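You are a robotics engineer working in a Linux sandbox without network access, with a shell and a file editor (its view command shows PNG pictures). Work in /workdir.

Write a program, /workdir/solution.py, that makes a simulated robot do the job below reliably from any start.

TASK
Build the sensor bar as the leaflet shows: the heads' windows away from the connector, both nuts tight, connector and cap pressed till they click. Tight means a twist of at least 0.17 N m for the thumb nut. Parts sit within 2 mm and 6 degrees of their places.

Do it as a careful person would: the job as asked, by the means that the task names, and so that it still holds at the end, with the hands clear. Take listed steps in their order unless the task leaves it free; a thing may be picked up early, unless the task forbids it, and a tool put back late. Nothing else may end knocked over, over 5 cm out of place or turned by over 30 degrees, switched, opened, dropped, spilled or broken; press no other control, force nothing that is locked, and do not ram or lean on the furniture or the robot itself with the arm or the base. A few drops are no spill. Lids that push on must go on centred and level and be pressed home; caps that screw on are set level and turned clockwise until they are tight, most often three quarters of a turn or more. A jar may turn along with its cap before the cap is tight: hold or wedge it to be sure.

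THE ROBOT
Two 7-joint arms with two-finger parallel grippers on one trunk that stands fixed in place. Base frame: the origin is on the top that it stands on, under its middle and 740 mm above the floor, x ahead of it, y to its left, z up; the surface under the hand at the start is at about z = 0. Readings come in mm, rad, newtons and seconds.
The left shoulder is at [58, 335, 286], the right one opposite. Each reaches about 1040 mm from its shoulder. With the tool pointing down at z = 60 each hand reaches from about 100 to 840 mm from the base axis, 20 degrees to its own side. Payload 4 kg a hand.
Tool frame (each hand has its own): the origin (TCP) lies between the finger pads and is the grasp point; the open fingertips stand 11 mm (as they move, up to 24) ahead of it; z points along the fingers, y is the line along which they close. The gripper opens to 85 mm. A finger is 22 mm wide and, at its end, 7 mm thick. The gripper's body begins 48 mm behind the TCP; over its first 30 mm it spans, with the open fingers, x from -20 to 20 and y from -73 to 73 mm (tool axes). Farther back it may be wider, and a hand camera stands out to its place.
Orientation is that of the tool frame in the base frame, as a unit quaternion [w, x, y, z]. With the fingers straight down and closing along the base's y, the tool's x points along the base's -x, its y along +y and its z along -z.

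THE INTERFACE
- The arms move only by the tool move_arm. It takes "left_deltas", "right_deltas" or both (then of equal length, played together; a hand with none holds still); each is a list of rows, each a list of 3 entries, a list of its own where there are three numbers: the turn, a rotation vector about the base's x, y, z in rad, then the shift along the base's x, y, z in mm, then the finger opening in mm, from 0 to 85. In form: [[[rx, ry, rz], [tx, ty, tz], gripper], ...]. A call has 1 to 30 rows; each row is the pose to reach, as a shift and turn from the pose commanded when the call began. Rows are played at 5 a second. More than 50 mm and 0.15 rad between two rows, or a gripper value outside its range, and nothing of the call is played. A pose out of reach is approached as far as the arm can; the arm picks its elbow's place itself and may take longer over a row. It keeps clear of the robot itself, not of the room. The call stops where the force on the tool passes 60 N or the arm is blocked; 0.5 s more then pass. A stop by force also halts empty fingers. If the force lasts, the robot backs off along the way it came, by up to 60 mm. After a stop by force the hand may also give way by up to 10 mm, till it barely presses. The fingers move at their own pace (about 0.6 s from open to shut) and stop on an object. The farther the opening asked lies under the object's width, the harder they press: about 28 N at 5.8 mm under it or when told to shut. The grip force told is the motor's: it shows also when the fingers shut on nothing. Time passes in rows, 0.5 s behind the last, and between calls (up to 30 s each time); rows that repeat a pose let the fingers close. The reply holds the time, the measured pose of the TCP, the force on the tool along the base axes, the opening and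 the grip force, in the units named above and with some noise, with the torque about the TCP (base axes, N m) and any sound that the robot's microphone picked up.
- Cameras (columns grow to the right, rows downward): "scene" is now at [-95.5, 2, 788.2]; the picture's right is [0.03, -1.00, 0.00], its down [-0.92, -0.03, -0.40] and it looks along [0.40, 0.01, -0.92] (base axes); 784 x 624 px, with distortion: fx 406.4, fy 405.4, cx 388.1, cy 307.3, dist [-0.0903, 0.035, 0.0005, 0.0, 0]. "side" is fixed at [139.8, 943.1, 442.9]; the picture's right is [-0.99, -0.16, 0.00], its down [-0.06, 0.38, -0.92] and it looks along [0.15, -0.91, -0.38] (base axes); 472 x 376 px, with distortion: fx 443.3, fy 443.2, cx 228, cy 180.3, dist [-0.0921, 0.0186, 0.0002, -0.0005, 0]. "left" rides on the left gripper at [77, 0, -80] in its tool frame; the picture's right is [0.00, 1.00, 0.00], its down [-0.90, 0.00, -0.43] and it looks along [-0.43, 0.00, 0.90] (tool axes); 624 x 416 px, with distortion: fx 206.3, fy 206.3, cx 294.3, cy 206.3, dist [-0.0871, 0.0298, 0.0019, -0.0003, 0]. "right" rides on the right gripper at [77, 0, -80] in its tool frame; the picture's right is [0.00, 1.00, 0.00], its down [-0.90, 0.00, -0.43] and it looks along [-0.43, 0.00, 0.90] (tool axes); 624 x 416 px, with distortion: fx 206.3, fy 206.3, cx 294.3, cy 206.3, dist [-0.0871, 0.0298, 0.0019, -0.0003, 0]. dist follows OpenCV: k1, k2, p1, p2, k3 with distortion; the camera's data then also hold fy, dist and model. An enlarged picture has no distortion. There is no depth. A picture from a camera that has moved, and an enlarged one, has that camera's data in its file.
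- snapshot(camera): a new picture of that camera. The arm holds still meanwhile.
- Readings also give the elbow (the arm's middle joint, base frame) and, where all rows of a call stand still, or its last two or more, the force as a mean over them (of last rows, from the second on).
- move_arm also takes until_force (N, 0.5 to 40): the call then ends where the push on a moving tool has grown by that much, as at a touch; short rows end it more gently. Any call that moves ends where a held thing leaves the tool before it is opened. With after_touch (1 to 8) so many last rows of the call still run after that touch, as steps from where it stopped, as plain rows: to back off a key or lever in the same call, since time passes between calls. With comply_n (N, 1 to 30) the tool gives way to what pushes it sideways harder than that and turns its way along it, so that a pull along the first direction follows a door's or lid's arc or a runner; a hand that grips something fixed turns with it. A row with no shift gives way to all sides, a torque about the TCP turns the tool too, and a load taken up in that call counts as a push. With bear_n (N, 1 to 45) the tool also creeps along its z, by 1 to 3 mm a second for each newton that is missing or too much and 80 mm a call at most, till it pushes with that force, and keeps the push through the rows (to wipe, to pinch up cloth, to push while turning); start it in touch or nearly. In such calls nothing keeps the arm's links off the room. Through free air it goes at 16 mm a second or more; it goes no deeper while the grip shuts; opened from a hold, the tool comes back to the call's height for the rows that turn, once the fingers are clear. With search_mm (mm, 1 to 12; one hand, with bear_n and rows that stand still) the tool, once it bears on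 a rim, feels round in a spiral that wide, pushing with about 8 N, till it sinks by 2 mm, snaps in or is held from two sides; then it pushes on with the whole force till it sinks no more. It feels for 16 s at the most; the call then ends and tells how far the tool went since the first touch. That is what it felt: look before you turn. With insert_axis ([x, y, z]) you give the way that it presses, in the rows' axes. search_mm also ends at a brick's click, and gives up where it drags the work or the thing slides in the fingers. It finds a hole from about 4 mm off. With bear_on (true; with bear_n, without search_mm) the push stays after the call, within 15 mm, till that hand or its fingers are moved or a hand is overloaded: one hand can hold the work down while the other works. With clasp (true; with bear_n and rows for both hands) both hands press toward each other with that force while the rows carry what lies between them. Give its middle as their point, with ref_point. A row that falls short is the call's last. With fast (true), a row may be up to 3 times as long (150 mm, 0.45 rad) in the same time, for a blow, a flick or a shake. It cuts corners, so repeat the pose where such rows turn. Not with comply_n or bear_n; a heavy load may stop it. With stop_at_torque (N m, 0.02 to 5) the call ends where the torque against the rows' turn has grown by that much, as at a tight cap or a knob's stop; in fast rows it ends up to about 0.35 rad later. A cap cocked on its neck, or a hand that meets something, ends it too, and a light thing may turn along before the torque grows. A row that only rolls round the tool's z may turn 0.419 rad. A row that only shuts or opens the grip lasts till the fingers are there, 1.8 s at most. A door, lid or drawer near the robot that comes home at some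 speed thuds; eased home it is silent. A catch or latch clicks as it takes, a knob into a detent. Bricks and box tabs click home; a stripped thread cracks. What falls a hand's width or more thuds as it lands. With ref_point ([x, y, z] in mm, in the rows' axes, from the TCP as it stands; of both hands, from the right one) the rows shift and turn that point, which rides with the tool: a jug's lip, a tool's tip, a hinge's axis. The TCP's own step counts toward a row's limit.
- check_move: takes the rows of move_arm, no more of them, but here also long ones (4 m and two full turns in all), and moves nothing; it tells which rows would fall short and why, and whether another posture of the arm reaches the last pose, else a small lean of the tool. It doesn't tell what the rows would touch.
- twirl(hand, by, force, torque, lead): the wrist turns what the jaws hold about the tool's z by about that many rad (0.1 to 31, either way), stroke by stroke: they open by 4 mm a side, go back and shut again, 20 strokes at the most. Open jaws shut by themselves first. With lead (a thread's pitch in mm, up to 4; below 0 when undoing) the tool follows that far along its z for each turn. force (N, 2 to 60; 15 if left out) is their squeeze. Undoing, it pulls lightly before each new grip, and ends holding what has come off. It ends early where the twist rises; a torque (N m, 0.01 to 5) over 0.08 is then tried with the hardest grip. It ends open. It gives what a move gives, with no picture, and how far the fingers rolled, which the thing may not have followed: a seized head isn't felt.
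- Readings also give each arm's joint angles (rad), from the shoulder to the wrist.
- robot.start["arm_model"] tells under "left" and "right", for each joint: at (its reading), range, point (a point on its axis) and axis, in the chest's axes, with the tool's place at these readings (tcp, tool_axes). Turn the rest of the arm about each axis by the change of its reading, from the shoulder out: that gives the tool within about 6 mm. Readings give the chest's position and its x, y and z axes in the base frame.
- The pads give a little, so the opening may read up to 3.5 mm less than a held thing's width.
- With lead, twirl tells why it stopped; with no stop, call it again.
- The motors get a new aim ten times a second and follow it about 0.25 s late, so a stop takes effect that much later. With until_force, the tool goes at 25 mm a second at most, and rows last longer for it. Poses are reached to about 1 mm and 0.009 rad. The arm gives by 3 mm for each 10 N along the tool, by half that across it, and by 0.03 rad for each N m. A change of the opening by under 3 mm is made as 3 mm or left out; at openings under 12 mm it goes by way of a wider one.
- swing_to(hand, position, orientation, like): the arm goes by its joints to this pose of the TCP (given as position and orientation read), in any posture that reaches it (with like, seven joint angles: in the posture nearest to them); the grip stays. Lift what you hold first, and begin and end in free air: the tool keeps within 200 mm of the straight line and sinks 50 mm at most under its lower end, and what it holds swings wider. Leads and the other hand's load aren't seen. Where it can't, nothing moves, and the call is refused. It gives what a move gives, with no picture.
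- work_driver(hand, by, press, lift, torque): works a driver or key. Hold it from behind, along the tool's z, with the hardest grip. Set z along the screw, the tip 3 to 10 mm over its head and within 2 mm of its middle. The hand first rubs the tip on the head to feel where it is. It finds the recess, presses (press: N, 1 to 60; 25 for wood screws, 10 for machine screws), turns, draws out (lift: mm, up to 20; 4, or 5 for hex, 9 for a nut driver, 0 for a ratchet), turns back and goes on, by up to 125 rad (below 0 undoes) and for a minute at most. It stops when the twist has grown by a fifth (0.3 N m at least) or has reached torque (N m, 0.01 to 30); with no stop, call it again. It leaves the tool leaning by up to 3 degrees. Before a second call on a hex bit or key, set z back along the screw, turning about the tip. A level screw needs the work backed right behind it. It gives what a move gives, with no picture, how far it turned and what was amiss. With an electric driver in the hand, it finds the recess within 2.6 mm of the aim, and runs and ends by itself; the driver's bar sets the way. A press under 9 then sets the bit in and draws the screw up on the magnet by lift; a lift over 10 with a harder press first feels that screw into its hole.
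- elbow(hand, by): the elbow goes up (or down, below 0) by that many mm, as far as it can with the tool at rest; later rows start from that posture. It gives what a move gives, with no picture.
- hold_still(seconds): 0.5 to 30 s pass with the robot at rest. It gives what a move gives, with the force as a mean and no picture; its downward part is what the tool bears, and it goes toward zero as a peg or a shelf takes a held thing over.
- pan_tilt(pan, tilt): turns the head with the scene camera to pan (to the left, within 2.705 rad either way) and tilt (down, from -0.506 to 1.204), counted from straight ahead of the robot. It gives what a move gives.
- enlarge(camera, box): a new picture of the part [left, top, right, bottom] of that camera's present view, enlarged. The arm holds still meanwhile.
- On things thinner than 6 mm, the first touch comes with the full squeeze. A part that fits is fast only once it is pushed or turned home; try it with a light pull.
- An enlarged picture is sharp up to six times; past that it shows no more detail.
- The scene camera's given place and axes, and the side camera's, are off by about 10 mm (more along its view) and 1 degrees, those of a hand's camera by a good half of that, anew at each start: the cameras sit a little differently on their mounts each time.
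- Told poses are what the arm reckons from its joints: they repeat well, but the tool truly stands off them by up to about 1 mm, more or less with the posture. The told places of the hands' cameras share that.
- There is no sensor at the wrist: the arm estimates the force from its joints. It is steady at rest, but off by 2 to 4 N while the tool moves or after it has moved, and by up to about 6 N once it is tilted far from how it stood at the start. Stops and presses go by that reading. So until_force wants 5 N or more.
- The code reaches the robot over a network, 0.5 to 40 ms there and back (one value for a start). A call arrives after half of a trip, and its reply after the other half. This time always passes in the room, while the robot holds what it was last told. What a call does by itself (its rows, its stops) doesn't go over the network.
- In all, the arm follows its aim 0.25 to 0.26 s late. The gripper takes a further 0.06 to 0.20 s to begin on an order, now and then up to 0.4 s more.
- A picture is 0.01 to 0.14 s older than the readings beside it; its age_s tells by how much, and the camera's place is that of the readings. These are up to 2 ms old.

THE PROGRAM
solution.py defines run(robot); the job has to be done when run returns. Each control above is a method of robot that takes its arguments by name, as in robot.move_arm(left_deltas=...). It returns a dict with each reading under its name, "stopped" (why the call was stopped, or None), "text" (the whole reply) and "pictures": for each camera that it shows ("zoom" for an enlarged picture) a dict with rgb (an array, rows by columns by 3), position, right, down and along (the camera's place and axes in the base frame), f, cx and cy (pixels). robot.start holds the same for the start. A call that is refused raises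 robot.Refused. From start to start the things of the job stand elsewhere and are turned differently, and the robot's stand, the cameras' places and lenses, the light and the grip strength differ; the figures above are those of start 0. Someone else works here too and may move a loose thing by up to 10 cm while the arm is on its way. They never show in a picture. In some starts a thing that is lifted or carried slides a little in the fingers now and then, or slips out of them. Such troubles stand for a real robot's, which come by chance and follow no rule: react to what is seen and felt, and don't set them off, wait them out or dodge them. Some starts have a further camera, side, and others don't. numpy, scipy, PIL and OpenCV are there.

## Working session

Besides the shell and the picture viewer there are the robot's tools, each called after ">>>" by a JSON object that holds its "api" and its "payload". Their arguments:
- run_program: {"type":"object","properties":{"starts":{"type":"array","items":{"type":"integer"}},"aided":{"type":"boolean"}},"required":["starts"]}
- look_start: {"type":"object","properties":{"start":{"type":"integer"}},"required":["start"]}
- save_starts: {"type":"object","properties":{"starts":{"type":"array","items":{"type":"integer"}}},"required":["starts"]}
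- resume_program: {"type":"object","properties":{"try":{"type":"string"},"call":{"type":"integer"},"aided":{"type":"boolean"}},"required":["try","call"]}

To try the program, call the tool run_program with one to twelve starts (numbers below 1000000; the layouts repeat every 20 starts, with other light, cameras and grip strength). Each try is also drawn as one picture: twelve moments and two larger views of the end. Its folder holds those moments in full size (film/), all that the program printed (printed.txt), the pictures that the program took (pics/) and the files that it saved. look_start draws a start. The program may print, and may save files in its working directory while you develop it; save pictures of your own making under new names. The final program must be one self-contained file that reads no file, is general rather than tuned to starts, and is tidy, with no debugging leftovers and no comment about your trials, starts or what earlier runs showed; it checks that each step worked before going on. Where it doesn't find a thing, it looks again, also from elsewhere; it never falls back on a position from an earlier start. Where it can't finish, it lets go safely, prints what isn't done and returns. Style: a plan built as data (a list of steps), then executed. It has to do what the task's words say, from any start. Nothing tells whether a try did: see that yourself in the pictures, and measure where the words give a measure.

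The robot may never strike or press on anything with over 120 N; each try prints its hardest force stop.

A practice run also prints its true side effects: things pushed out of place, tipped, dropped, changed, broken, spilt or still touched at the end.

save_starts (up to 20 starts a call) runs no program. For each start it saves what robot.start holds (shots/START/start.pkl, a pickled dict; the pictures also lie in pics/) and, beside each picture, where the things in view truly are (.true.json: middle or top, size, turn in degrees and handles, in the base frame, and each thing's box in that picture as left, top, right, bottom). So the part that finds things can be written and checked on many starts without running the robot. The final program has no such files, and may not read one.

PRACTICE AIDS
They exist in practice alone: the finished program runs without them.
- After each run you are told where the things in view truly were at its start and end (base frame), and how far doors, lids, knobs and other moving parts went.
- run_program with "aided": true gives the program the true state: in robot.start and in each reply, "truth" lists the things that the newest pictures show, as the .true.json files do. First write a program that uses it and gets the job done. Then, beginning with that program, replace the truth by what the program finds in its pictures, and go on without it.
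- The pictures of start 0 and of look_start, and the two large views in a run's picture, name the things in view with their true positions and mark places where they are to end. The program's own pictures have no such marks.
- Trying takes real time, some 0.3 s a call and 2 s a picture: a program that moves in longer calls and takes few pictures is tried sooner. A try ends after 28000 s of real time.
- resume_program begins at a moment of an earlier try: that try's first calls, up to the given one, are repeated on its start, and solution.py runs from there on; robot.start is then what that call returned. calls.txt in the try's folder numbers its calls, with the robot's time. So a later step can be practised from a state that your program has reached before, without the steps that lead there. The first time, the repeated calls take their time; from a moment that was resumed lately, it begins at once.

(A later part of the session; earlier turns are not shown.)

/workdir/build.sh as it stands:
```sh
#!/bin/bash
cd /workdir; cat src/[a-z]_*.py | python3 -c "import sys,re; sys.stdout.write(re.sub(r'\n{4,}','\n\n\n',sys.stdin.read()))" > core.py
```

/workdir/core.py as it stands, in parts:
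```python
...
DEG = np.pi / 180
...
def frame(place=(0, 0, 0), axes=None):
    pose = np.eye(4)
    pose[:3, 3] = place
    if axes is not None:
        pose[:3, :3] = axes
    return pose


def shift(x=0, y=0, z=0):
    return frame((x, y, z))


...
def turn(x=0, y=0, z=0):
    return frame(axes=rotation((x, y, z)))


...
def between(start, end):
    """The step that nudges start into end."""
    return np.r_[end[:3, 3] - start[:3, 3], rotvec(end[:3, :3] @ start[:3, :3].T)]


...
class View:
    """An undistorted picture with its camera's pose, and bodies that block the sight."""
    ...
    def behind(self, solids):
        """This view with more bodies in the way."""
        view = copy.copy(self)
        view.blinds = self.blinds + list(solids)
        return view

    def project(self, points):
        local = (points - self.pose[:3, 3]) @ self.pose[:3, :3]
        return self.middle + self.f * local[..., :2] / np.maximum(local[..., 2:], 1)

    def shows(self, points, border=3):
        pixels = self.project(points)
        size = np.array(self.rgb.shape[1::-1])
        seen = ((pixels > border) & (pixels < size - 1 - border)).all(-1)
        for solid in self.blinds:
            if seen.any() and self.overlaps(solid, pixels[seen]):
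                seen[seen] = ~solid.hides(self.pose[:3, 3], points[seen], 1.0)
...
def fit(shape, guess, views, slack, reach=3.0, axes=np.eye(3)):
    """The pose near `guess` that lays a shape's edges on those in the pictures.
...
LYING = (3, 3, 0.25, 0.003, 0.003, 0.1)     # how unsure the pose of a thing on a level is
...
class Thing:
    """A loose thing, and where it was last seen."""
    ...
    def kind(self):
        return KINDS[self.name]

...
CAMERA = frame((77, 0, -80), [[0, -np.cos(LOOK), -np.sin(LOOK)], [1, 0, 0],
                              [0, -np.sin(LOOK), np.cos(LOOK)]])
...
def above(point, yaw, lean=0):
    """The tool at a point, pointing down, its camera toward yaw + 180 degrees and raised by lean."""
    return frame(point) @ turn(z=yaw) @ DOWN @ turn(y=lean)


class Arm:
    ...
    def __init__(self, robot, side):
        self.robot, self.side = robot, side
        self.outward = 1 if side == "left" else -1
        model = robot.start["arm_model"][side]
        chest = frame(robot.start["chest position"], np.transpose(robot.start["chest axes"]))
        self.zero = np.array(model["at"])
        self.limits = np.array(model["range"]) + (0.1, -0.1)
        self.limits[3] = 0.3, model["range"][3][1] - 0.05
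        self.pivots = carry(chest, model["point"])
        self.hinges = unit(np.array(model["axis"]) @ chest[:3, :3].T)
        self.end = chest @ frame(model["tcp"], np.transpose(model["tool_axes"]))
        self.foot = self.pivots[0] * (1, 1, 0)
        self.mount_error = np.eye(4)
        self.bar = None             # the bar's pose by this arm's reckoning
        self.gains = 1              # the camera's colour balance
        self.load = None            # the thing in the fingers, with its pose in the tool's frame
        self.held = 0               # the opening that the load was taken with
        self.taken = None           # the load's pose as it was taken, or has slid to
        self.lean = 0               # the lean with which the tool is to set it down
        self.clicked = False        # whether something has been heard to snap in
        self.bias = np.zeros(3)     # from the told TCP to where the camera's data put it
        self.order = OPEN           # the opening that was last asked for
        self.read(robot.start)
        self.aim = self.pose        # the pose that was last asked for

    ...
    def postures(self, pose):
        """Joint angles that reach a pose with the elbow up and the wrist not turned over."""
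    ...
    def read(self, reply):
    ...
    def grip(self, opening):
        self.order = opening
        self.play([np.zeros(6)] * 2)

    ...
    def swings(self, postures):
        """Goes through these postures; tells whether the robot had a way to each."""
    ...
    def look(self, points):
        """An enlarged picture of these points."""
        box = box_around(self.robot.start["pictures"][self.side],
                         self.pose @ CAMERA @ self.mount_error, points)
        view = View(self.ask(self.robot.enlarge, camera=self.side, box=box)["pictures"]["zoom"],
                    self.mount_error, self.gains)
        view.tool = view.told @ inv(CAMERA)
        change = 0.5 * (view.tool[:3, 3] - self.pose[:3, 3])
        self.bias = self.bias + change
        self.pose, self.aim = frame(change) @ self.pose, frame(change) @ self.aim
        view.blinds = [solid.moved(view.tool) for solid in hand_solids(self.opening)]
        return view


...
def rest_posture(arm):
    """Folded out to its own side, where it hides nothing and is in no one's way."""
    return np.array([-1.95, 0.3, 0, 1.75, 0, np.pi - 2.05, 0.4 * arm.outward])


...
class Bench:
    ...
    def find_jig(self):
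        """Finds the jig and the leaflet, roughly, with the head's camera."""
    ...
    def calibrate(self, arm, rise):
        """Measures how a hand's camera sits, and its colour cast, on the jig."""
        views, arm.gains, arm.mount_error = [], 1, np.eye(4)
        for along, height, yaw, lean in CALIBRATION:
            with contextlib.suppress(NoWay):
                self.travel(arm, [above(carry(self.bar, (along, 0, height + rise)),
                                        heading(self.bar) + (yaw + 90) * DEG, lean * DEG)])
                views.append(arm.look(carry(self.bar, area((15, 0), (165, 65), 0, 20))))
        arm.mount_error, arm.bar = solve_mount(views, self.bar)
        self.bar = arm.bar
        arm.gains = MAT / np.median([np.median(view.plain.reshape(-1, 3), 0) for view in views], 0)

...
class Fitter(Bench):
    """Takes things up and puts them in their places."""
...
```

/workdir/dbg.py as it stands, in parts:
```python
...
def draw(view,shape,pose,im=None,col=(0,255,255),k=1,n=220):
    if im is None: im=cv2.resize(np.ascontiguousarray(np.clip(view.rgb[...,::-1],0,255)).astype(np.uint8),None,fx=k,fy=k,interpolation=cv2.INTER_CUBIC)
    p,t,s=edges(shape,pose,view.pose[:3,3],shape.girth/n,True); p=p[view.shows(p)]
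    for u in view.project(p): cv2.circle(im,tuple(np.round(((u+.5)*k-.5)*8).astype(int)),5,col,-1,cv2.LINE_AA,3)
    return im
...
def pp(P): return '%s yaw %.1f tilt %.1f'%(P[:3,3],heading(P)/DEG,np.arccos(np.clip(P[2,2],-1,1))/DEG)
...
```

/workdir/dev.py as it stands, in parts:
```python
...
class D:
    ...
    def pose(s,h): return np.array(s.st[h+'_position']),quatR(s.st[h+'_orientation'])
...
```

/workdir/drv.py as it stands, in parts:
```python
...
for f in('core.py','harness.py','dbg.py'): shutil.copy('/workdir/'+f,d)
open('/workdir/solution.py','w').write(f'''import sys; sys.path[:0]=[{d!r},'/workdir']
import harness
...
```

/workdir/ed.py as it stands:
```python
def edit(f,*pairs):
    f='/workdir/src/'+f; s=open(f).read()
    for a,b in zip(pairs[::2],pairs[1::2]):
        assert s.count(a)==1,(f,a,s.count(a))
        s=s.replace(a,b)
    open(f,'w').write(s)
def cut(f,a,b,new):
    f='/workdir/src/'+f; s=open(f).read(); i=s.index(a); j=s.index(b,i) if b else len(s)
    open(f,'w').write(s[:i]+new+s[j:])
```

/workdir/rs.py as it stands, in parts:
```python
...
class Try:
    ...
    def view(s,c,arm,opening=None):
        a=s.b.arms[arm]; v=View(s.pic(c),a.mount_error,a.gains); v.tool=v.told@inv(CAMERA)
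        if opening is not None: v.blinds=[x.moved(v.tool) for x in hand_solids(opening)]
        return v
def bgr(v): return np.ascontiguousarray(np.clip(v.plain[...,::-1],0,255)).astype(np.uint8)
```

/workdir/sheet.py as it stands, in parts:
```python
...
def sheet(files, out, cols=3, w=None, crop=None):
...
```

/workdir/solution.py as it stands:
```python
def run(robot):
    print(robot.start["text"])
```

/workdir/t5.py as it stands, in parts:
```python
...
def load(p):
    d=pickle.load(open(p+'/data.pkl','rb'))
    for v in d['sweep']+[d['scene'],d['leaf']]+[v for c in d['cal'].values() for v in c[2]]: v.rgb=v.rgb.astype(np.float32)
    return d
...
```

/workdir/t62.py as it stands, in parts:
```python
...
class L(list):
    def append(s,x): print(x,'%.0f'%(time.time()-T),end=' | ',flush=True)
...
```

```bash
cd /workdir; cp core.py solution.py; cat > t66.py <<'E'
from rs import *
T=Try('049_start808'); b=T.b; ims=[]
for a in b.arms: print(np.round(between(np.eye(4),a.mount_error),4), pp(a.bar))
for c in (187,189,200,202,213,215,226,228):
    v=T.view(c,0,23)
    t=Thing('head',shift(250,-314,19)@turn(z=-88*DEG))
    best=None
    for yaw in (0,180):
        t2=replace(t,pose=t.pose@turn(z=yaw*DEG))
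        p=fit(t.kind.shape,t2.pose,[v],LYING,4)
        if best is None or p.support>best[0].support: best=(p,t2)
    p,t2=best
    f=fit(t.kind.shape,p.pose,[v],(4,4,4,.12,.12,.1),4)
    print(c,np.round(v.tool[:3,3],1),'plain',round(p.score,2),round(p.support,2),pp(p.pose),'free',round(f.score,2),round(f.support,2),pp(f.pose))
    if c in (189,202,215): ims+= [draw(v,t.kind.shape,p.pose,bgr(v),n=80),draw(v,t.kind.shape,f.pose,bgr(v),n=80)]
sheet(ims,'v/s.png',2)
E
export OMP_NUM_THREADS=1 OPENBLAS_NUM_THREADS=1; python3 t66.py
```

```text
[ -7.1   -1.39 -19.41   0.01  -0.02   0.01] [314.94 -35.5    0.  ] yaw -90.2 tilt 0.0
[ 0.75 -2.38  2.23  0.    0.   -0.  ] [315.09 -34.27   0.  ] yaw -89.9 tilt 0.0
187 [ 249.8 -317.   149.4] plain 0.79 1.59 [ 250.11 -315.52   18.98] yaw -88.0 tilt 0.0 free 0.75 1.4 [ 251.55 -326.68   -1.71] yaw -88.9 tilt 18.3
189 [ 250.7 -314.1   82.3] plain 0.88 1.79 [ 250.18 -314.7    19.09] yaw -88.3 tilt 0.0 free 0.88 1.79 [ 250.14 -314.81   18.43] yaw -88.3 tilt 1.7
200 [ 249.8 -313.5  148.5] plain 0.96 2.02 [ 249.97 -314.16   18.89] yaw -88.5 tilt 0.1 free 0.96 2.02 [ 249.96 -314.06   18.52] yaw -88.5 tilt 0.3
202 [ 250.9 -312.8   83. ] plain 0.94 1.96 [ 250.15 -313.88   19.01] yaw -88.5 tilt 0.1 free 0.88 1.8 [ 250.1  -311.74   15.83] yaw -88.5 tilt 1.9
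213 [ 251.1 -311.4  149.3] plain 0.95 2.01 [ 250.54 -313.19   18.85] yaw -88.8 tilt 0.1 free 0.96 2.02 [ 250.5  -313.06   18.42] yaw -88.8 tilt 0.3
215 [ 250.2 -312.9   82.3] plain 0.94 1.95 [ 250.42 -313.31   19.14] yaw -88.8 tilt 0.1 free 0.95 1.97 [ 250.45 -313.57   19.52] yaw -88.8 tilt 0.4
226 [ 250.2 -314.7  148.7] plain 0.77 1.52 [ 250.6  -313.86   18.95] yaw -88.2 tilt 0.0 free 0.73 1.34 [ 252.03 -325.52   -2.7 ] yaw -89.2 tilt 18.6
228 [ 250.3 -314.9   82.6] plain 0.88 1.78 [ 250.65 -313.63   19.04] yaw -88.4 tilt 0.1 free 0.88 1.79 [ 250.68 -313.76   18.32] yaw -88.5 tilt 1.6
```

View /workdir/v/s.png

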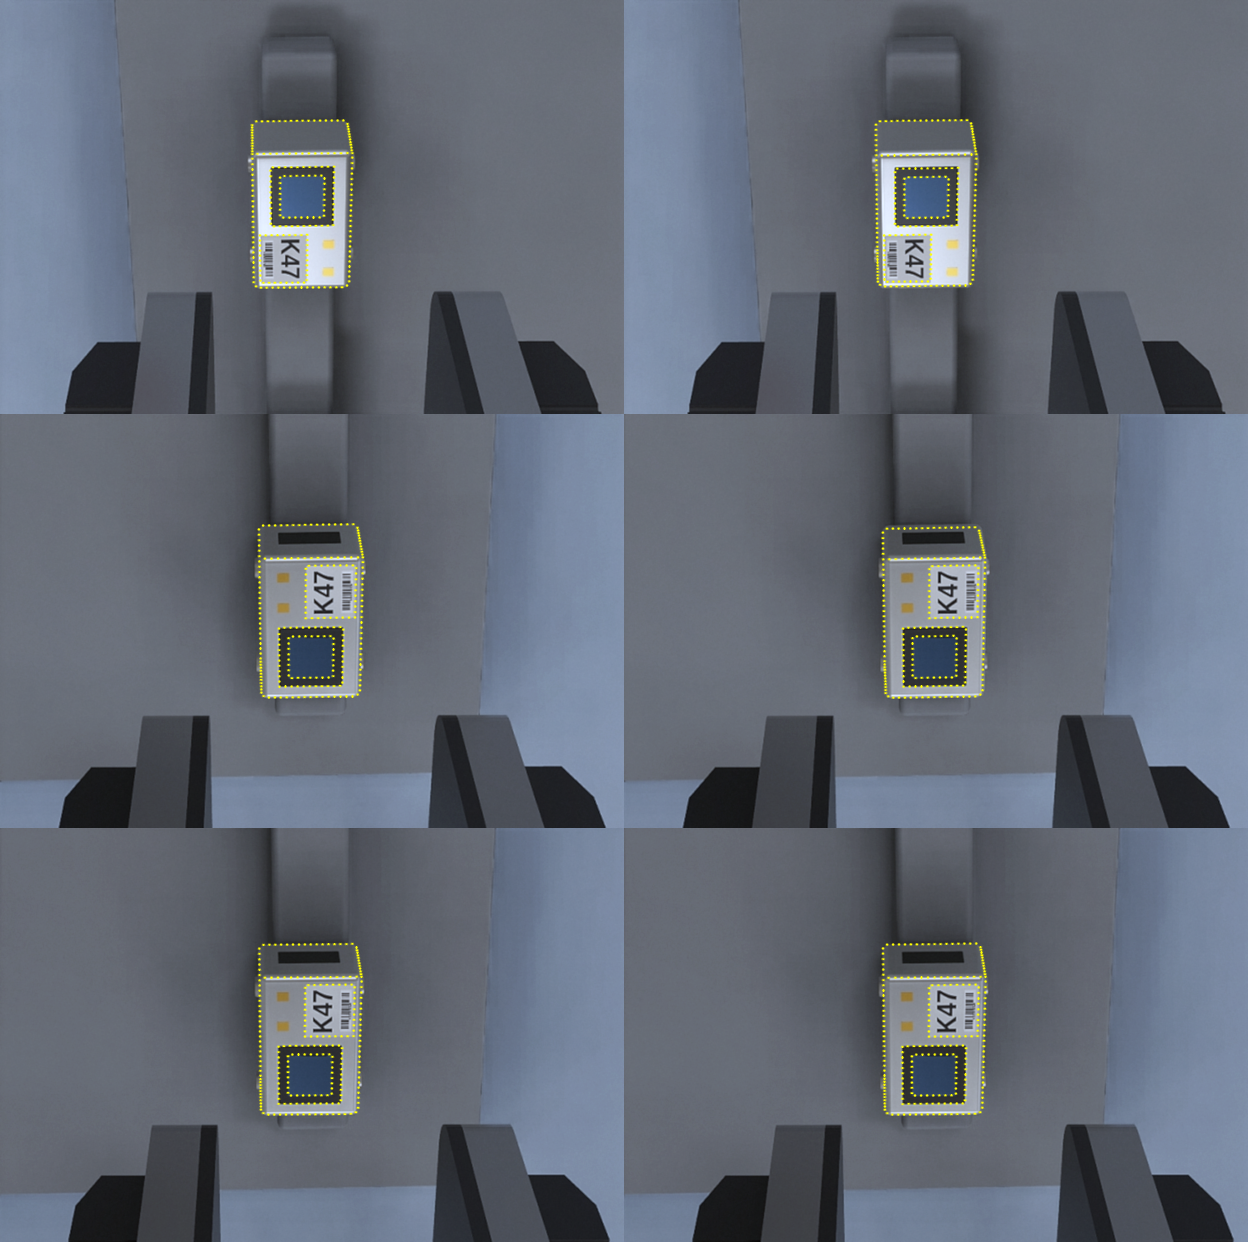

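```bash
cd /workdir; cat > solution.py <<'E'
def run(robot):
    import numpy as np
    s=robot.start
    print(s["text"][:900])
    for k,p in s.get("pictures",{}).items(): print(k,p["position"],p["along"])
    r=robot.snapshot(camera="left"); p=r["pictures"]["left"]; print(r["left_position"],r["left_orientation"],p["position"],p["along"],p["f"])
E
```

```text
(no output)
```

>>> {"api": "resume_program", "payload": {"try": "049_start808", "call": 191}}

```text
start 808: the program crashed; ended at 403 s after 1 calls; force stops 0; side effects: none; picture: runs/051_start808/film.png
truly, at the start (base frame, mm): circuit board middle [294.0, 276.0, 17.0], turned -111.0 degrees; light baffle middle [463.0, 169.0, 12.0], turned 154.0 degrees; cover plate middle [220.0, 309.0, 16.0], turned -111.0 degrees; sensor head middle [250.0, -314.0, 24.0], turned -88.0 degrees; red lens middle [222.0, -232.0, 8.0], turned -137.0 degrees; sensor head middle [252.0, -364.0, 24.0], turned -88.0 degrees; green lens middle [462.0, -136.0, 8.0], turned 31.0 degrees; sensor head middle [254.0, -414.0, 24.0], turned -88.0 degrees; yellow lens middle [185.0, -471.0, 8.0], turned 24.0 degrees; sensor head middle [256.0, -464.0, 24.0], turned -88.0 degrees; purple lens middle [389.0, -182.0, 8.0], turned -67.0 degrees; thumb nut middle [167.0, -47.0, 7.0], turned 38.0 degrees; thumb nut middle [436.0, -476.0, 7.0], turned 84.0 degrees; round connector middle [188.0, -147.0, 10.0], turned 167.0 degrees; connector cap middle [442.0, -356.0, 7.0], turned 75.0 degrees; leaflet middle [622.0, -149.0, 133.0], turned -99.0 degrees
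truly, at the end (base frame, mm): circuit board middle [315.0, -50.0, 24.0], turned -90.0 degrees; light baffle middle [463.0, 169.0, 12.0], turned 154.0 degrees; cover plate middle [220.0, 309.0, 16.0], turned -111.0 degrees; sensor head middle [250.0, -314.0, 24.0], turned -88.0 degrees; red lens middle [222.0, -232.0, 8.0], turned -137.0 degrees; sensor head middle [252.0, -364.0, 24.0], turned -88.0 degrees; green lens middle [462.0, -136.0, 8.0], turned 31.0 degrees; sensor head middle [316.0, 15.0, 31.0], turned -91.0 degrees; yellow lens middle [185.0, -471.0, 8.0], turned 24.0 degrees; sensor head middle [316.0, -21.0, 31.0], turned -90.0 degrees; purple lens middle [389.0, -182.0, 8.0], turned -67.0 degrees; thumb nut middle [167.0, -47.0, 7.0], turned 38.0 degrees; thumb nut middle [436.0, -476.0, 7.0], turned 84.0 degrees; round connector middle [188.0, -147.0, 10.0], turned 167.0 degrees; connector cap middle [442.0, -356.0, 7.0], turned 75.0 degrees; small parts rack middle [313.0, -387.0, 10.0], turned -88.0 degrees
clock: 403.1
left_position: [250.3, -312.1, 51.6]
left_orientation: [-0.001, 0.698, 0.716, -0.001]
left_force: [-1.0, 0.0, 1.7]
left_moment: [0.07, -0.15, 0.11]
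left_opening: 22.8
left_grasp_force: 0.2
left_joint angles: [1.279, 1.108, -0.002, 0.831, 0.0, 1.204, -2.878]
left_elbow: [173.0, -29.2, 474.1]
right_position: [-88.1, -705.4, 233.6]
right_orientation: [0.001, -0.385, 0.923, 0.0]
right_force: [1.3, -1.4, 2.0]
right_moment: [0.19, 0.16, -0.07]
right_opening: 22.8
right_grasp_force: 0.0
right_joint angles: [-1.904, 0.3, 0.063, 1.749, -0.024, 1.094, -0.375]
right_elbow: [14.1, -445.8, 687.8]
left joints allow a turn about the tool's z of: [6.283, -0.349]
chest position: [0.0, -0.1, 285.8]
chest axes: [[1.0, 0.0, 0.0], [0.0, 1.0, 0.0], [0.0, 0.0, 1.0]]
head pan, tilt: [-0.002, 1.159]
Traceback (most recent call last):
  File "solution.py", line 6, in run
    r=robot.snapshot(camera="left"); p=r["pictures"]["left"]; print(r["left_position"],r["left_orientation"],p["position"],p["along"],p["f"])
                                                                    ~^^^^^^^^^^^^^^^^^
KeyError: 'left_position'
```

>>> {"api": "save_starts", "payload": {"starts": [808]}}

```text
shots/808: start.pkl, pics/000_scene.true.json, pics/000_right.true.json, pics/000_left.true.json, pics/000_side.true.json
```

```bash
cd /workdir; cp core.py solution.py; cat > t67.py <<'E'
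from dbg import *
for n in sorted(int(x) for x in os.listdir('shots') if x.isdigit()) if (os:=__import__('os')) else 0:
    s=pickle.load(open(f'shots/{n}/start.pkl','rb')); out=[]
    for side in ('left','right'):
        w,x,y,z=s[side+'_orientation']; P=frame(s[side+'_position'],Rotation.from_quat([x,y,z,w]).as_matrix())
        v=View(s['pictures'][side],np.eye(4))
        out.append(np.round(between(CAMERA,inv(P)@v.told)*(1,1,1,57,57,57),1))
    print(n,*out)
E
python3 t67.py; cat runs/049_start808/pics/$(ls runs/049_start808/pics | head -1 ) | head -c 0; python3 - <<'E'
import sys; sys.path.insert(0,'/workdir')
from rs import *
T=Try('049_start808')
print(T.f[189]); print(open(T.f[189][:-3]+'json').read())
E
```

```text
0 [ 0.2 -0.3  0.3 -0.  -0.   0. ] [-0.6  0.4 -0.8  0.   0.   0.1]
1 [-0.5 -0.3  0.2 -0.   0.1 -0. ] [ 0.4  0.1 -1.1  0.   0.  -0.1]
2 [-0.3  0.1  0.4 -0.   0.   0. ] [ 0.6 -0.1 -0.9  0.   0.   0.1]
3 [-0.2  0.  -0.  -0.1  0.  -0.1] [ 0.1  0.6 -0.5  0.  -0.   0. ]
4 [-0.6  0.2  0.7 -0.  -0.  -0. ] [ 0.4 -0.6 -0.8 -0.  -0.  -0. ]
5 [-0.4 -0.1  0.4 -0.   0.   0.1] [ 0.6 -0.2 -0.9 -0.   0.   0.1]
6 [-1.6 -0.   3.8 -0.1 -0.1  0.2] [ 0.1  0.3 -0.8 -0.  -0.1  0.1]
7 [-0.3 -0.1  0.5 -0.   0.2  0. ] [ 0.3  0.2 -0.7 -0.1  0.1  0. ]
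8 [-0.1  0.   0.3  0.   0.   0. ] [-0.7 -0.2 -0.7  0.  -0.   0.1]
9 [-0.1 -0.2  0.3 -0.1  0.1  0.1] [-0.5 -0.6 -0.7 -0.1  0.1  0. ]
10 [-0.1  0.   0.6 -0.1 -0.   0. ] [-0.5 -0.1 -0.6 -0.  -0.   0. ]
11 [-0.1 -0.   0.1  0.1 -0.1  0.1] [ 0.1  0.  -1.1  0.1  0.   0. ]
12 [ 0.  -0.2  0.3  0.  -0.1 -0.1] [-0.2 -0.7 -0.9  0.  -0.  -0.1]
13 [ 0.2  0.1  0.4  0.  -0.   0. ] [-0.4 -0.1 -0.8  0.   0.   0. ]
14 [ 0.   0.2  0.3 -0.   0.   0.1] [-0.8  0.1 -0.9  0.   0.1  0.1]
15 [ 0.3  0.1  0.3 -0.   0.   0. ] [-0.5  0.2 -1.   0.  -0.  -0. ]
16 [-0.3  0.1  0.4 -0.1 -0.   0.1] [-0.2 -0.4 -1.3 -0.1  0.  -0. ]
17 [ 0.1  0.   0.4 -0.1 -0.1  0. ] [-0.1 -0.5 -0.8 -0.  -0.1  0. ]
18 [1.4 0.3 1.1 0.  0.  0. ] [-0.1 -0.1 -0.7 -0.  -0.   0. ]
19 [0.1 0.2 0.3 0.  0.1 0. ] [ 0.  -0.3 -1.   0.1  0.1 -0. ]
808 [-1.8  0.   4.   0.   0.   0.1] [-0.1  0.5 -0.8  0.  -0.   0. ]
/workdir/runs/049_start808/pics/219_zoom.png
{"position": [248.8, -237.1, 162.3], "right": [0.9996, 0.0263, -0.0016], "down": [0.0244, -0.9021, 0.4308], "along": [0.0099, -0.4307, -0.9025], "f": 1300.6, "cx": 227.3, "cy": 110.3, "age_s": 0.038}
```

```bash
cd /workdir; python3 - <<'E'
s=open('core.py').read()
s=s[:s.index('def run(robot):')]+'''
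def run(robot):
    f=Fitter(robot)
    np.set_printoptions(suppress=True,precision=2)
    for arm in f.arms:
        for pos,yaw,lean,op in (((450,250,250),0,0,85),((450,250,250),90,0,85),((450,250,250),180,0,20),((300,150,250),180,40,20),((300,450,200),90,-30,20)):
            try:
                arm.grip(op)
                goal=above((pos[0],pos[1]*arm.outward,pos[2]),yaw*DEG,lean*DEG)
                arm.swings([next(arm.postures(goal))])
                arm.grip(op)
                v=View(robot.enlarge(camera=arm.side,box=[200,100,300,160])["pictures"]["zoom"],np.eye(4))
                r=between(CAMERA,inv(arm.pose)@v.told)
                print(arm.side,pos,yaw,lean,'tool',r[:3],'base',arm.pose[:3,:3]@r[:3])
            except Exception as e: print(repr(e))
        arm.swings([rest_posture(arm)])
'''
open('solution.py','w').write(s)
E
```

```text
(no output)
```

>>> {"api": "run_program", "payload": {"starts": [808,18,0]}}

```text
start 808: the program ran to its end; ended at 105 s after 42 calls; force stops 0; side effects: none; picture: runs/053_start808/film.png
truly, at the start (base frame, mm): circuit board middle [294.0, 276.0, 17.0], turned -111.0 degrees; light baffle middle [463.0, 169.0, 12.0], turned 154.0 degrees; cover plate middle [220.0, 309.0, 16.0], turned -111.0 degrees; sensor head middle [250.0, -314.0, 24.0], turned -88.0 degrees; red lens middle [222.0, -232.0, 8.0], turned -137.0 degrees; sensor head middle [252.0, -364.0, 24.0], turned -88.0 degrees; green lens middle [462.0, -136.0, 8.0], turned 31.0 degrees; sensor head middle [254.0, -414.0, 24.0], turned -88.0 degrees; yellow lens middle [185.0, -471.0, 8.0], turned 24.0 degrees; sensor head middle [256.0, -464.0, 24.0], turned -88.0 degrees; purple lens middle [389.0, -182.0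, 8.0], turned -67.0 degrees; thumb nut middle [167.0, -47.0, 7.0], turned 38.0 degrees; thumb nut middle [436.0, -476.0, 7.0], turned 84.0 degrees; round connector middle [188.0, -147.0, 10.0], turned 167.0 degrees; connector cap middle [442.0, -356.0, 7.0], turned 75.0 degrees; leaflet middle [622.0, -149.0, 133.0], turned -99.0 degrees
truly, at the end (base frame, mm): circuit board middle [294.0, 276.0, 17.0], turned -111.0 degrees; light baffle middle [463.0, 169.0, 12.0], turned 154.0 degrees; cover plate middle [220.0, 309.0, 16.0], turned -111.0 degrees; sensor head middle [250.0, -314.0, 24.0], turned -88.0 degrees; red lens middle [222.0, -232.0, 8.0], turned -137.0 degrees; sensor head middle [252.0, -364.0, 24.0], turned -88.0 degrees; green lens middle [462.0, -136.0, 8.0], turned 31.0 degrees; sensor head middle [254.0, -414.0, 24.0], turned -88.0 degrees; yellow lens middle [185.0, -471.0, 8.0], turned 24.0 degrees; sensor head middle [256.0, -464.0, 24.0], turned -88.0 degrees; purple lens middle [389.0, -182.0, 8.0], turned -67.0 degrees; thumb nut middle [167.0, -47.0, 7.0], turned 38.0 degrees; thumb nut middle [436.0, -476.0, 7.0], turned 84.0 degrees; round connector middle [188.0, -147.0, 10.0], turned 167.0 degrees; connector cap middle [442.0, -356.0, 7.0], turned 75.0 degrees
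left (450, 250, 250) 0 0 tool [-2.05 -0.15  4.45] base [ 2.06 -0.15 -4.45]
left (450, 250, 250) 90 0 tool [-1.71 -0.01  3.89] base [ 0.01  1.71 -3.89]
left (450, 250, 250) 180 0 tool [-1.95 -0.15  4.15] base [-1.96  0.14 -4.15]
left (300, 150, 250) 180 40 tool [-2.32 -0.09  4.03] base [ 0.81  0.11 -4.58]
left (300, 450, 200) 90 -30 tool [-1.62  0.35  4.08] base [-0.36  3.44 -2.73]
right (450, 250, 250) 0 0 tool [ 0.1   0.12 -0.9 ] base [-0.1   0.13  0.9 ]
right (450, 250, 250) 90 0 tool [-0.7  -0.04 -1.  ] base [0.03 0.7  1.  ]
right (450, 250, 250) 180 0 tool [ 0.04 -0.54 -0.96] base [0.04 0.54 0.95]
right (300, 150, 250) 180 40 tool [ 0.74 -0.5  -0.73] base [0.1  0.49 1.04]
right (300, 450, 200) 90 -30 tool [-0.92 -0.25 -0.35] base [0.26 0.62 0.76]

start 18: the program ran to its end; ended at 93 s after 42 calls; force stops 0; side effects: none; picture: runs/053_start18/film.png
truly, at the start (base frame, mm): circuit board middle [247.0, 262.0, 17.0], turned -108.0 degrees; light baffle middle [577.0, 267.0, 12.0], turned 54.0 degrees; cover plate middle [173.0, 292.0, 16.0], turned -108.0 degrees; sensor head middle [278.0, -221.0, 24.0], turned -93.0 degrees; red lens middle [459.0, -274.0, 8.0], turned -4.0 degrees; sensor head middle [276.0, -271.0, 24.0], turned -93.0 degrees; green lens middle [175.0, 61.0, 8.0], turned 71.0 degrees; sensor head middle [274.0, -321.0, 24.0], turned -93.0 degrees; yellow lens middle [460.0, -401.0, 8.0], turned 53.0 degrees; sensor head middle [272.0, -371.0, 24.0], turned -93.0 degrees; purple lens middle [408.0, -52.0, 8.0], turned -122.0 degrees; thumb nut middle [279.0, -485.0, 7.0], turned -124.0 degrees; thumb nut middle [241.0, -90.0, 7.0], turned 168.0 degrees; round connector middle [89.0, -95.0, 10.0], turned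 9.0 degrees; connector cap middle [482.0, -350.0, 7.0], turned -21.0 degrees; leaflet middle [586.0, -61.0, 133.0], turned -91.0 degrees
truly, at the end (base frame, mm): circuit board middle [247.0, 262.0, 17.0], turned -108.0 degrees; light baffle middle [577.0, 267.0, 12.0], turned 54.0 degrees; cover plate middle [173.0, 292.0, 16.0], turned -108.0 degrees; sensor head middle [278.0, -221.0, 24.0], turned -93.0 degrees; red lens middle [459.0, -274.0, 8.0], turned -4.0 degrees; sensor head middle [276.0, -271.0, 24.0], turned -93.0 degrees; green lens middle [175.0, 61.0, 8.0], turned 71.0 degrees; sensor head middle [274.0, -321.0, 24.0], turned -93.0 degrees; yellow lens middle [460.0, -401.0, 8.0], turned 53.0 degrees; sensor head middle [272.0, -371.0, 24.0], turned -93.0 degrees; purple lens middle [408.0, -52.0, 8.0], turned -122.0 degrees; thumb nut middle [279.0, -485.0, 7.0], turned -124.0 degrees; thumb nut middle [241.0, -90.0, 7.0], turned 168.0 degrees; round connector middle [89.0, -95.0, 10.0], turned 9.0 degrees; connector cap middle [482.0, -350.0, 7.0], turned -21.0 degrees
left (450, 250, 250) 0 0 tool [ 1.24 -0.06  0.84] base [-1.24 -0.05 -0.85]
left (450, 250, 250) 90 0 tool [1.28 0.2  0.68] base [-0.2  -1.27 -0.68]
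left (450, 250, 250) 180 0 tool [ 1.34 -0.04  0.94] base [ 1.34  0.03 -0.95]
left (300, 150, 250) 180 40 tool [ 1.34 -0.2   1.2 ] base [ 1.8   0.21 -0.06]
left (300, 450, 200) 90 -30 tool [ 1.36 -0.04  0.99] base [ 0.04 -0.68 -1.54]
right (450, 250, 250) 0 0 tool [-0.07 -0.1  -0.79] base [ 0.08 -0.1   0.79]
right (450, 250, 250) 90 0 tool [ 0.41 -0.2  -0.69] base [ 0.2  -0.41  0.69]
right (450, 250, 250) 180 0 tool [ 0.2   0.51 -0.7 ] base [ 0.2  -0.51  0.7 ]
right (300, 150, 250) 180 40 tool [ 0.71  0.09 -0.39] base [ 0.29 -0.09  0.75]
right (300, 450, 200) 90 -30 tool [-0.5   0.02 -0.79] base [-0.02  0.04  0.94]

start 0: the program ran to its end; ended at 92 s after 42 calls; force stops 0; side effects: none; picture: runs/053_start0/film.png
truly, at the start (base frame, mm): circuit board middle [286.0, 346.0, 17.0], turned -65.0 degrees; light baffle middle [516.0, 384.0, 12.0], turned -63.0 degrees; cover plate middle [212.0, 317.0, 16.0], turned -65.0 degrees; sensor head middle [195.0, -126.0, 24.0], turned -103.0 degrees; red lens middle [459.0, -377.0, 8.0], turned -130.0 degrees; sensor head middle [184.0, -174.0, 24.0], turned -103.0 degrees; green lens middle [176.0, -27.0, 8.0], turned 98.0 degrees; sensor head middle [172.0, -223.0, 24.0], turned -103.0 degrees; yellow lens middle [466.0, -155.0, 8.0], turned 59.0 degrees; sensor head middle [161.0, -272.0, 24.0], turned -103.0 degrees; purple lens middle [437.0, -4.0, 8.0], turned -10.0 degrees; thumb nut middle [209.0, 19.0, 7.0], turned -9.0 degrees; thumb nut middle [423.0, -73.0, 7.0], turned 135.0 degrees; round connector middle [110.0, -402.0, 10.0], turned 4.0 degrees; connector cap middle [367.0, -49.0, 7.0], turned 179.0 degrees; leaflet middle [611.0, -48.0, 133.0], turned -94.0 degrees
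truly, at the end (base frame, mm): circuit board middle [286.0, 346.0, 17.0], turned -65.0 degrees; light baffle middle [516.0, 384.0, 12.0], turned -63.0 degrees; cover plate middle [212.0, 317.0, 16.0], turned -65.0 degrees; sensor head middle [195.0, -126.0, 24.0], turned -103.0 degrees; red lens middle [459.0, -377.0, 8.0], turned -130.0 degrees; sensor head middle [184.0, -174.0, 24.0], turned -103.0 degrees; green lens middle [176.0, -27.0, 8.0], turned 98.0 degrees; sensor head middle [172.0, -223.0, 24.0], turned -103.0 degrees; yellow lens middle [466.0, -155.0, 8.0], turned 59.0 degrees; sensor head middle [161.0, -272.0, 24.0], turned -103.0 degrees; purple lens middle [437.0, -4.0, 8.0], turned -10.0 degrees; thumb nut middle [209.0, 19.0, 7.0], turned -9.0 degrees; thumb nut middle [423.0, -73.0, 7.0], turned 135.0 degrees; round connector middle [110.0, -402.0, 10.0], turned 4.0 degrees; connector cap middle [367.0, -49.0, 7.0], turned 179.0 degrees
left (450, 250, 250) 0 0 tool [-0.   -0.25  0.4 ] base [-0.   -0.25 -0.4 ]
left (450, 250, 250) 90 0 tool [-0.2   0.11  0.3 ] base [-0.11  0.2  -0.3 ]
left (450, 250, 250) 180 0 tool [-0.02 -0.2   0.39] base [-0.02  0.2  -0.39]
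left (300, 150, 250) 180 40 tool [-0.35 -0.19  0.09] base [-0.21  0.19 -0.3 ]
left (300, 450, 200) 90 -30 tool [0.24 0.11 0.19] base [-0.11 -0.12 -0.28]
right (450, 250, 250) 0 0 tool [-0.68  0.52 -0.89] base [0.68 0.52 0.89]
right (450, 250, 250) 90 0 tool [-0.64 -0.45 -0.83] base [0.45 0.64 0.83]
right (450, 250, 250) 180 0 tool [ 0.44 -0.51 -1.15] base [0.44 0.51 1.15]
right (300, 150, 250) 180 40 tool [ 1.09  0.01 -0.83] base [ 0.3  -0.01  1.34]
right (300, 450, 200) 90 -30 tool [-0.84 -0.55 -1.2 ] base [0.56 0.12 1.46]
```

```bash
cd /workdir; cp core.py solution.py; rm -rf src_old8; cp -r src src_old8; python3 - <<'E'
from ed import *
edit('src/e_arm.py',
'''        self.mount_error = np.eye(4)
        self.bar = None ''','''        self.camera = CAMERA        # the camera's told pose in the tool's frame
        self.mount_error = np.eye(4)
        self.bar = None ''',
'''                         self.pose @ CAMERA @ self.mount_error, points)''',
'''                         self.pose @ self.camera @ self.mount_error, points)''',
'''        view.tool = view.told @ inv(CAMERA)
        change = 0.5 * (view.tool[:3, 3] - self.pose[:3, 3])
''','''        view.tool = view.told @ inv(self.camera)
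        view.bias = self.bias + view.tool[:3, 3] - self.pose[:3, 3]
        change = 0.5 * (view.bias - self.bias)
''',
'''        return view


def box_around''','''        return view

    def place_camera(self, views):
        """Corrects the camera's place on the hand by the part of these views' bias that turns with the tool."""
        slopes = [np.c_[view.tool[:3, :3], np.eye(3)] for view in views] + [0.3 * np.eye(6)[3:]]
        biases = [view.bias for view in views] + [np.zeros(3)]
        offset = np.linalg.lstsq(np.concatenate(slopes), np.concatenate(biases), rcond=None)[0][:3]
        if norm(offset) > 1.1:
            self.camera = frame(offset) @ self.camera


def box_around''')
edit('src/g_bench.py','''        self.bar = arm.bar
        arm.gains''','''        arm.place_camera(views)
        self.bar = arm.bar
        arm.gains''')
E
./build.sh; python3 - <<'E'
s=open('/workdir/core.py').read()
s=s.replace("        if norm(offset) > 1.1:","        print(self.side,len(views),offset.round(2),np.round([v.bias for v in views],1).tolist())\n        if norm(offset) > 1.1:")
s=s[:s.index('def run(robot):')]+'''
def run(robot):
    f=Fitter(robot)
    f.find_jig()
    for arm in f.arms:
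        f.calibrate(arm,0)
        print(np.round(between(np.eye(4),arm.mount_error),3))
'''
open('/workdir/solution.py','w').write(s)
E
d=$(ls -d runs/049*815); cat $d/printed.txt; cat $d/calls.txt | wc -l
```

```text
Trouble with the green lens: the fingers have met something on their way to the green lens.
Trouble with the green lens: the green lens has slipped out of the fingers.
Trouble with the green lens: no hand can get at the green lens.
Trouble with the green lens: no hand can get at the green lens.
Trouble with the green lens: no hand can get at the green lens.
Trouble with the green lens: the green lens isn't where it was.
Trouble with the green lens: no hand can get at the green lens.
Trouble with the green lens: no hand can get at the green lens.
Giving up: the green lens has failed 8 times.
Not fitted: green lens, yellow lens, purple lens, cover, nut, nut, cap.
990Traceback (most recent call last):
  File "<stdin>", line 2, in <module>
  File "/workdir/ed.py", line 2, in edit
    f='/workdir/src/'+f; s=open(f).read()
                           ~~~~^^^
FileNotFoundError: [Errno 2] No such file or directory: '/workdir/src/src/e_arm.py'
```

>>> {"api": "run_program", "payload": {"starts": [808,18,815,804]}}

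```text
start 808: the program ran to its end; ended at 122 s after 42 calls; force stops 0; side effects: none; picture: runs/054_start808/film.png
truly, at the start (base frame, mm): circuit board middle [294.0, 276.0, 17.0], turned -111.0 degrees; light baffle middle [463.0, 169.0, 12.0], turned 154.0 degrees; cover plate middle [220.0, 309.0, 16.0], turned -111.0 degrees; sensor head middle [250.0, -314.0, 24.0], turned -88.0 degrees; red lens middle [222.0, -232.0, 8.0], turned -137.0 degrees; sensor head middle [252.0, -364.0, 24.0], turned -88.0 degrees; green lens middle [462.0, -136.0, 8.0], turned 31.0 degrees; sensor head middle [254.0, -414.0, 24.0], turned -88.0 degrees; yellow lens middle [185.0, -471.0, 8.0], turned 24.0 degrees; sensor head middle [256.0, -464.0, 24.0], turned -88.0 degrees; purple lens middle [389.0, -182.0, 8.0], turned -67.0 degrees; thumb nut middle [167.0, -47.0, 7.0], turned 38.0 degrees; thumb nut middle [436.0, -476.0, 7.0], turned 84.0 degrees; round connector middle [188.0, -147.0, 10.0], turned 167.0 degrees; connector cap middle [442.0, -356.0, 7.0], turned 75.0 degrees; leaflet middle [622.0, -149.0, 133.0], turned -99.0 degrees
truly, at the end (base frame, mm): circuit board middle [294.0, 276.0, 17.0], turned -111.0 degrees; light baffle middle [463.0, 169.0, 12.0], turned 154.0 degrees; cover plate middle [220.0, 309.0, 16.0], turned -111.0 degrees; sensor head middle [250.0, -314.0, 24.0], turned -88.0 degrees; red lens middle [222.0, -232.0, 8.0], turned -137.0 degrees; sensor head middle [252.0, -364.0, 24.0], turned -88.0 degrees; green lens middle [462.0, -136.0, 8.0], turned 31.0 degrees; sensor head middle [254.0, -414.0, 24.0], turned -88.0 degrees; yellow lens middle [185.0, -471.0, 8.0], turned 24.0 degrees;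 sensor head middle [256.0, -464.0, 24.0], turned -88.0 degrees; purple lens middle [389.0, -182.0, 8.0], turned -67.0 degrees; thumb nut middle [167.0, -47.0, 7.0], turned 38.0 degrees; thumb nut middle [436.0, -476.0, 7.0], turned 84.0 degrees; round connector middle [188.0, -147.0, 10.0], turned 167.0 degrees; connector cap middle [442.0, -356.0, 7.0], turned 75.0 degrees; bar base middle [315.0, -50.0, 34.0], turned -90.0 degrees
[-7.1630e+00 -1.1370e+00 -1.9444e+01  6.0000e-03 -1.8000e-02  5.0000e-03]
[ 7.650e-01 -1.799e+00  2.278e+00  4.000e-03  1.000e-03 -1.000e-03]

start 18: the program ran to its end; ended at 128 s after 43 calls; force stops 0; side effects: none; picture: runs/054_start18/film.png
truly, at the start (base frame, mm): circuit board middle [247.0, 262.0, 17.0], turned -108.0 degrees; light baffle middle [577.0, 267.0, 12.0], turned 54.0 degrees; cover plate middle [173.0, 292.0, 16.0], turned -108.0 degrees; sensor head middle [278.0, -221.0, 24.0], turned -93.0 degrees; red lens middle [459.0, -274.0, 8.0], turned -4.0 degrees; sensor head middle [276.0, -271.0, 24.0], turned -93.0 degrees; green lens middle [175.0, 61.0, 8.0], turned 71.0 degrees; sensor head middle [274.0, -321.0, 24.0], turned -93.0 degrees; yellow lens middle [460.0, -401.0, 8.0], turned 53.0 degrees; sensor head middle [272.0, -371.0, 24.0], turned -93.0 degrees; purple lens middle [408.0, -52.0, 8.0], turned -122.0 degrees; thumb nut middle [279.0, -485.0, 7.0], turned -124.0 degrees; thumb nut middle [241.0, -90.0, 7.0], turned 168.0 degrees; round connector middle [89.0, -95.0, 10.0], turned 9.0 degrees; connector cap middle [482.0, -350.0, 7.0], turned -21.0 degrees; leaflet middle [586.0, -61.0, 133.0], turned -91.0 degrees
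truly, at the end (base frame, mm): circuit board middle [247.0, 262.0, 17.0], turned -108.0 degrees; light baffle middle [577.0, 267.0, 12.0], turned 54.0 degrees; cover plate middle [173.0, 292.0, 16.0], turned -108.0 degrees; sensor head middle [278.0, -221.0, 24.0], turned -93.0 degrees; red lens middle [459.0, -274.0, 8.0], turned -4.0 degrees; sensor head middle [276.0, -271.0, 24.0], turned -93.0 degrees; green lens middle [175.0, 61.0, 8.0], turned 71.0 degrees; sensor head middle [274.0, -321.0, 24.0], turned -93.0 degrees; yellow lens middle [460.0, -401.0, 8.0], turned 53.0 degrees; sensor head middle [272.0, -371.0, 24.0], turned -93.0 degrees; purple lens middle [408.0, -52.0, 8.0], turned -122.0 degrees; thumb nut middle [279.0, -485.0, 7.0], turned -124.0 degrees; thumb nut middle [241.0, -90.0, 7.0], turned 168.0 degrees; round connector middle [89.0, -95.0, 10.0], turned 9.0 degrees; connector cap middle [482.0, -350.0, 7.0], turned -21.0 degrees; bar base middle [315.0, 0.0, 34.0], turned -90.0 degrees
[-6.240e-01  9.502e+00 -2.359e+00 -1.300e-02  4.000e-03  1.000e-03]
[ 3.779e+00 -1.717e+00 -6.246e+00  3.000e-03 -1.200e-02  1.000e-03]

start 815: the program ran to its end; ended at 121 s after 39 calls; force stops 0; side effects: none; picture: runs/054_start815/film.png
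truly, at the start (base frame, mm): circuit board middle [252.0, 395.0, 17.0], turned -102.0 degrees; light baffle middle [473.0, 485.0, 12.0], turned -174.0 degrees; cover plate middle [174.0, 417.0, 16.0], turned -102.0 degrees; sensor head middle [215.0, -102.0, 24.0], turned -83.0 degrees; red lens middle [160.0, -24.0, 8.0], turned -161.0 degrees; sensor head middle [221.0, -152.0, 24.0], turned -83.0 degrees; green lens middle [369.0, 34.0, 8.0], turned 80.0 degrees; sensor head middle [227.0, -201.0, 24.0], turned -83.0 degrees; yellow lens middle [452.0, -275.0, 8.0], turned -112.0 degrees; sensor head middle [232.0, -251.0, 24.0], turned -83.0 degrees; purple lens middle [228.0, 117.0, 8.0], turned 123.0 degrees; thumb nut middle [372.0, -330.0, 7.0], turned 124.0 degrees; thumb nut middle [252.0, 24.0, 7.0], turned -22.0 degrees; round connector middle [265.0, -353.0, 10.0], turned 124.0 degrees; connector cap middle [441.0, -42.0, 7.0], turned 175.0 degrees; small parts rack middle [283.0, -169.0, 10.0], turned -83.0 degrees
truly, at the end (base frame, mm): circuit board middle [252.0, 395.0, 17.0], turned -102.0 degrees; light baffle middle [473.0, 485.0, 12.0], turned -174.0 degrees; cover plate middle [174.0, 417.0, 16.0], turned -102.0 degrees; sensor head middle [215.0, -102.0, 24.0], turned -83.0 degrees; red lens middle [160.0, -24.0, 8.0], turned -161.0 degrees; sensor head middle [221.0, -152.0, 24.0], turned -83.0 degrees; green lens middle [369.0, 34.0, 8.0], turned 80.0 degrees; sensor head middle [227.0, -201.0, 24.0], turned -83.0 degrees; yellow lens middle [452.0, -275.0, 8.0], turned -112.0 degrees; sensor head middle [232.0, -251.0, 24.0], turned -83.0 degrees; purple lens middle [228.0, 117.0, 8.0], turned 123.0 degrees; thumb nut middle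 [372.0, -330.0, 7.0], turned 124.0 degrees; thumb nut middle [252.0, 24.0, 7.0], turned -22.0 degrees; round connector middle [265.0, -353.0, 10.0], turned 124.0 degrees; connector cap middle [441.0, -42.0, 7.0], turned 175.0 degrees; bar base middle [315.0, 150.0, 34.0], turned -90.0 degrees
[-7.054e+00  4.050e+00  8.010e-01 -3.000e-03 -5.000e-03 -2.000e-03]
[ 1.9630e+00  6.0650e+00 -1.1131e+01 -4.0000e-03 -6.0000e-03 -2.0000e-03]

start 804: the program ran to its end; ended at 122 s after 39 calls; force stops 0; side effects: none; picture: runs/054_start804/film.png
truly, at the start (base frame, mm): circuit board middle [214.0, 480.0, 17.0], turned -102.0 degrees; light baffle middle [470.0, 552.0, 12.0], turned -148.0 degrees; cover plate middle [137.0, 502.0, 16.0], turned -102.0 degrees; sensor head middle [251.0, 57.0, 24.0], turned -93.0 degrees; red lens middle [474.0, -15.0, 8.0], turned -35.0 degrees; sensor head middle [249.0, 7.0, 24.0], turned -93.0 degrees; green lens middle [239.0, -224.0, 8.0], turned -74.0 degrees; sensor head middle [247.0, -43.0, 24.0], turned -93.0 degrees; yellow lens middle [462.0, 31.0, 8.0], turned 115.0 degrees; sensor head middle [245.0, -93.0, 24.0], turned -93.0 degrees; purple lens middle [383.0, -230.0, 8.0], turned -142.0 degrees; thumb nut middle [192.0, 258.0, 7.0], turned -125.0 degrees; thumb nut middle [368.0, 208.0, 7.0], turned -58.0 degrees; round connector middle [462.0, 179.0, 10.0], turned -147.0 degrees; connector cap middle [161.0, -147.0, 7.0], turned -162.0 degrees; small parts rack middle [308.0, -21.0, 10.0], turned -93.0 degrees
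truly, at the end (base frame, mm): circuit board middle [214.0, 480.0, 17.0], turned -102.0 degrees; light baffle middle [470.0, 552.0, 12.0], turned -148.0 degrees; cover plate middle [137.0, 502.0, 16.0], turned -102.0 degrees; sensor head middle [251.0, 57.0, 24.0], turned -93.0 degrees; red lens middle [474.0, -15.0, 8.0], turned -35.0 degrees; sensor head middle [249.0, 7.0, 24.0], turned -93.0 degrees; green lens middle [239.0, -224.0, 8.0], turned -74.0 degrees; sensor head middle [247.0, -43.0, 24.0], turned -93.0 degrees; yellow lens middle [462.0, 31.0, 8.0], turned 115.0 degrees; sensor head middle [245.0, -93.0, 24.0], turned -93.0 degrees; purple lens middle [383.0, -230.0, 8.0], turned -142.0 degrees; thumb nut middle [192.0, 258.0, 7.0], turned -125.0 degrees; thumb nut middle [368.0, 208.0, 7.0], turned -58.0 degrees; round connector middle [462.0, 179.0, 10.0], turned -147.0 degrees; connector cap middle [161.0, -147.0, 7.0], turned -162.0 degrees; bar base middle [315.0, 250.0, 34.0], turned -90.0 degrees
[-3.740e-01  2.185e+00 -1.877e+00 -8.000e-03  2.000e-03  8.000e-03]
[-9.59e-01 -2.10e-02 -2.84e+00 -2.00e-03  6.00e-03  1.00e-03]
```

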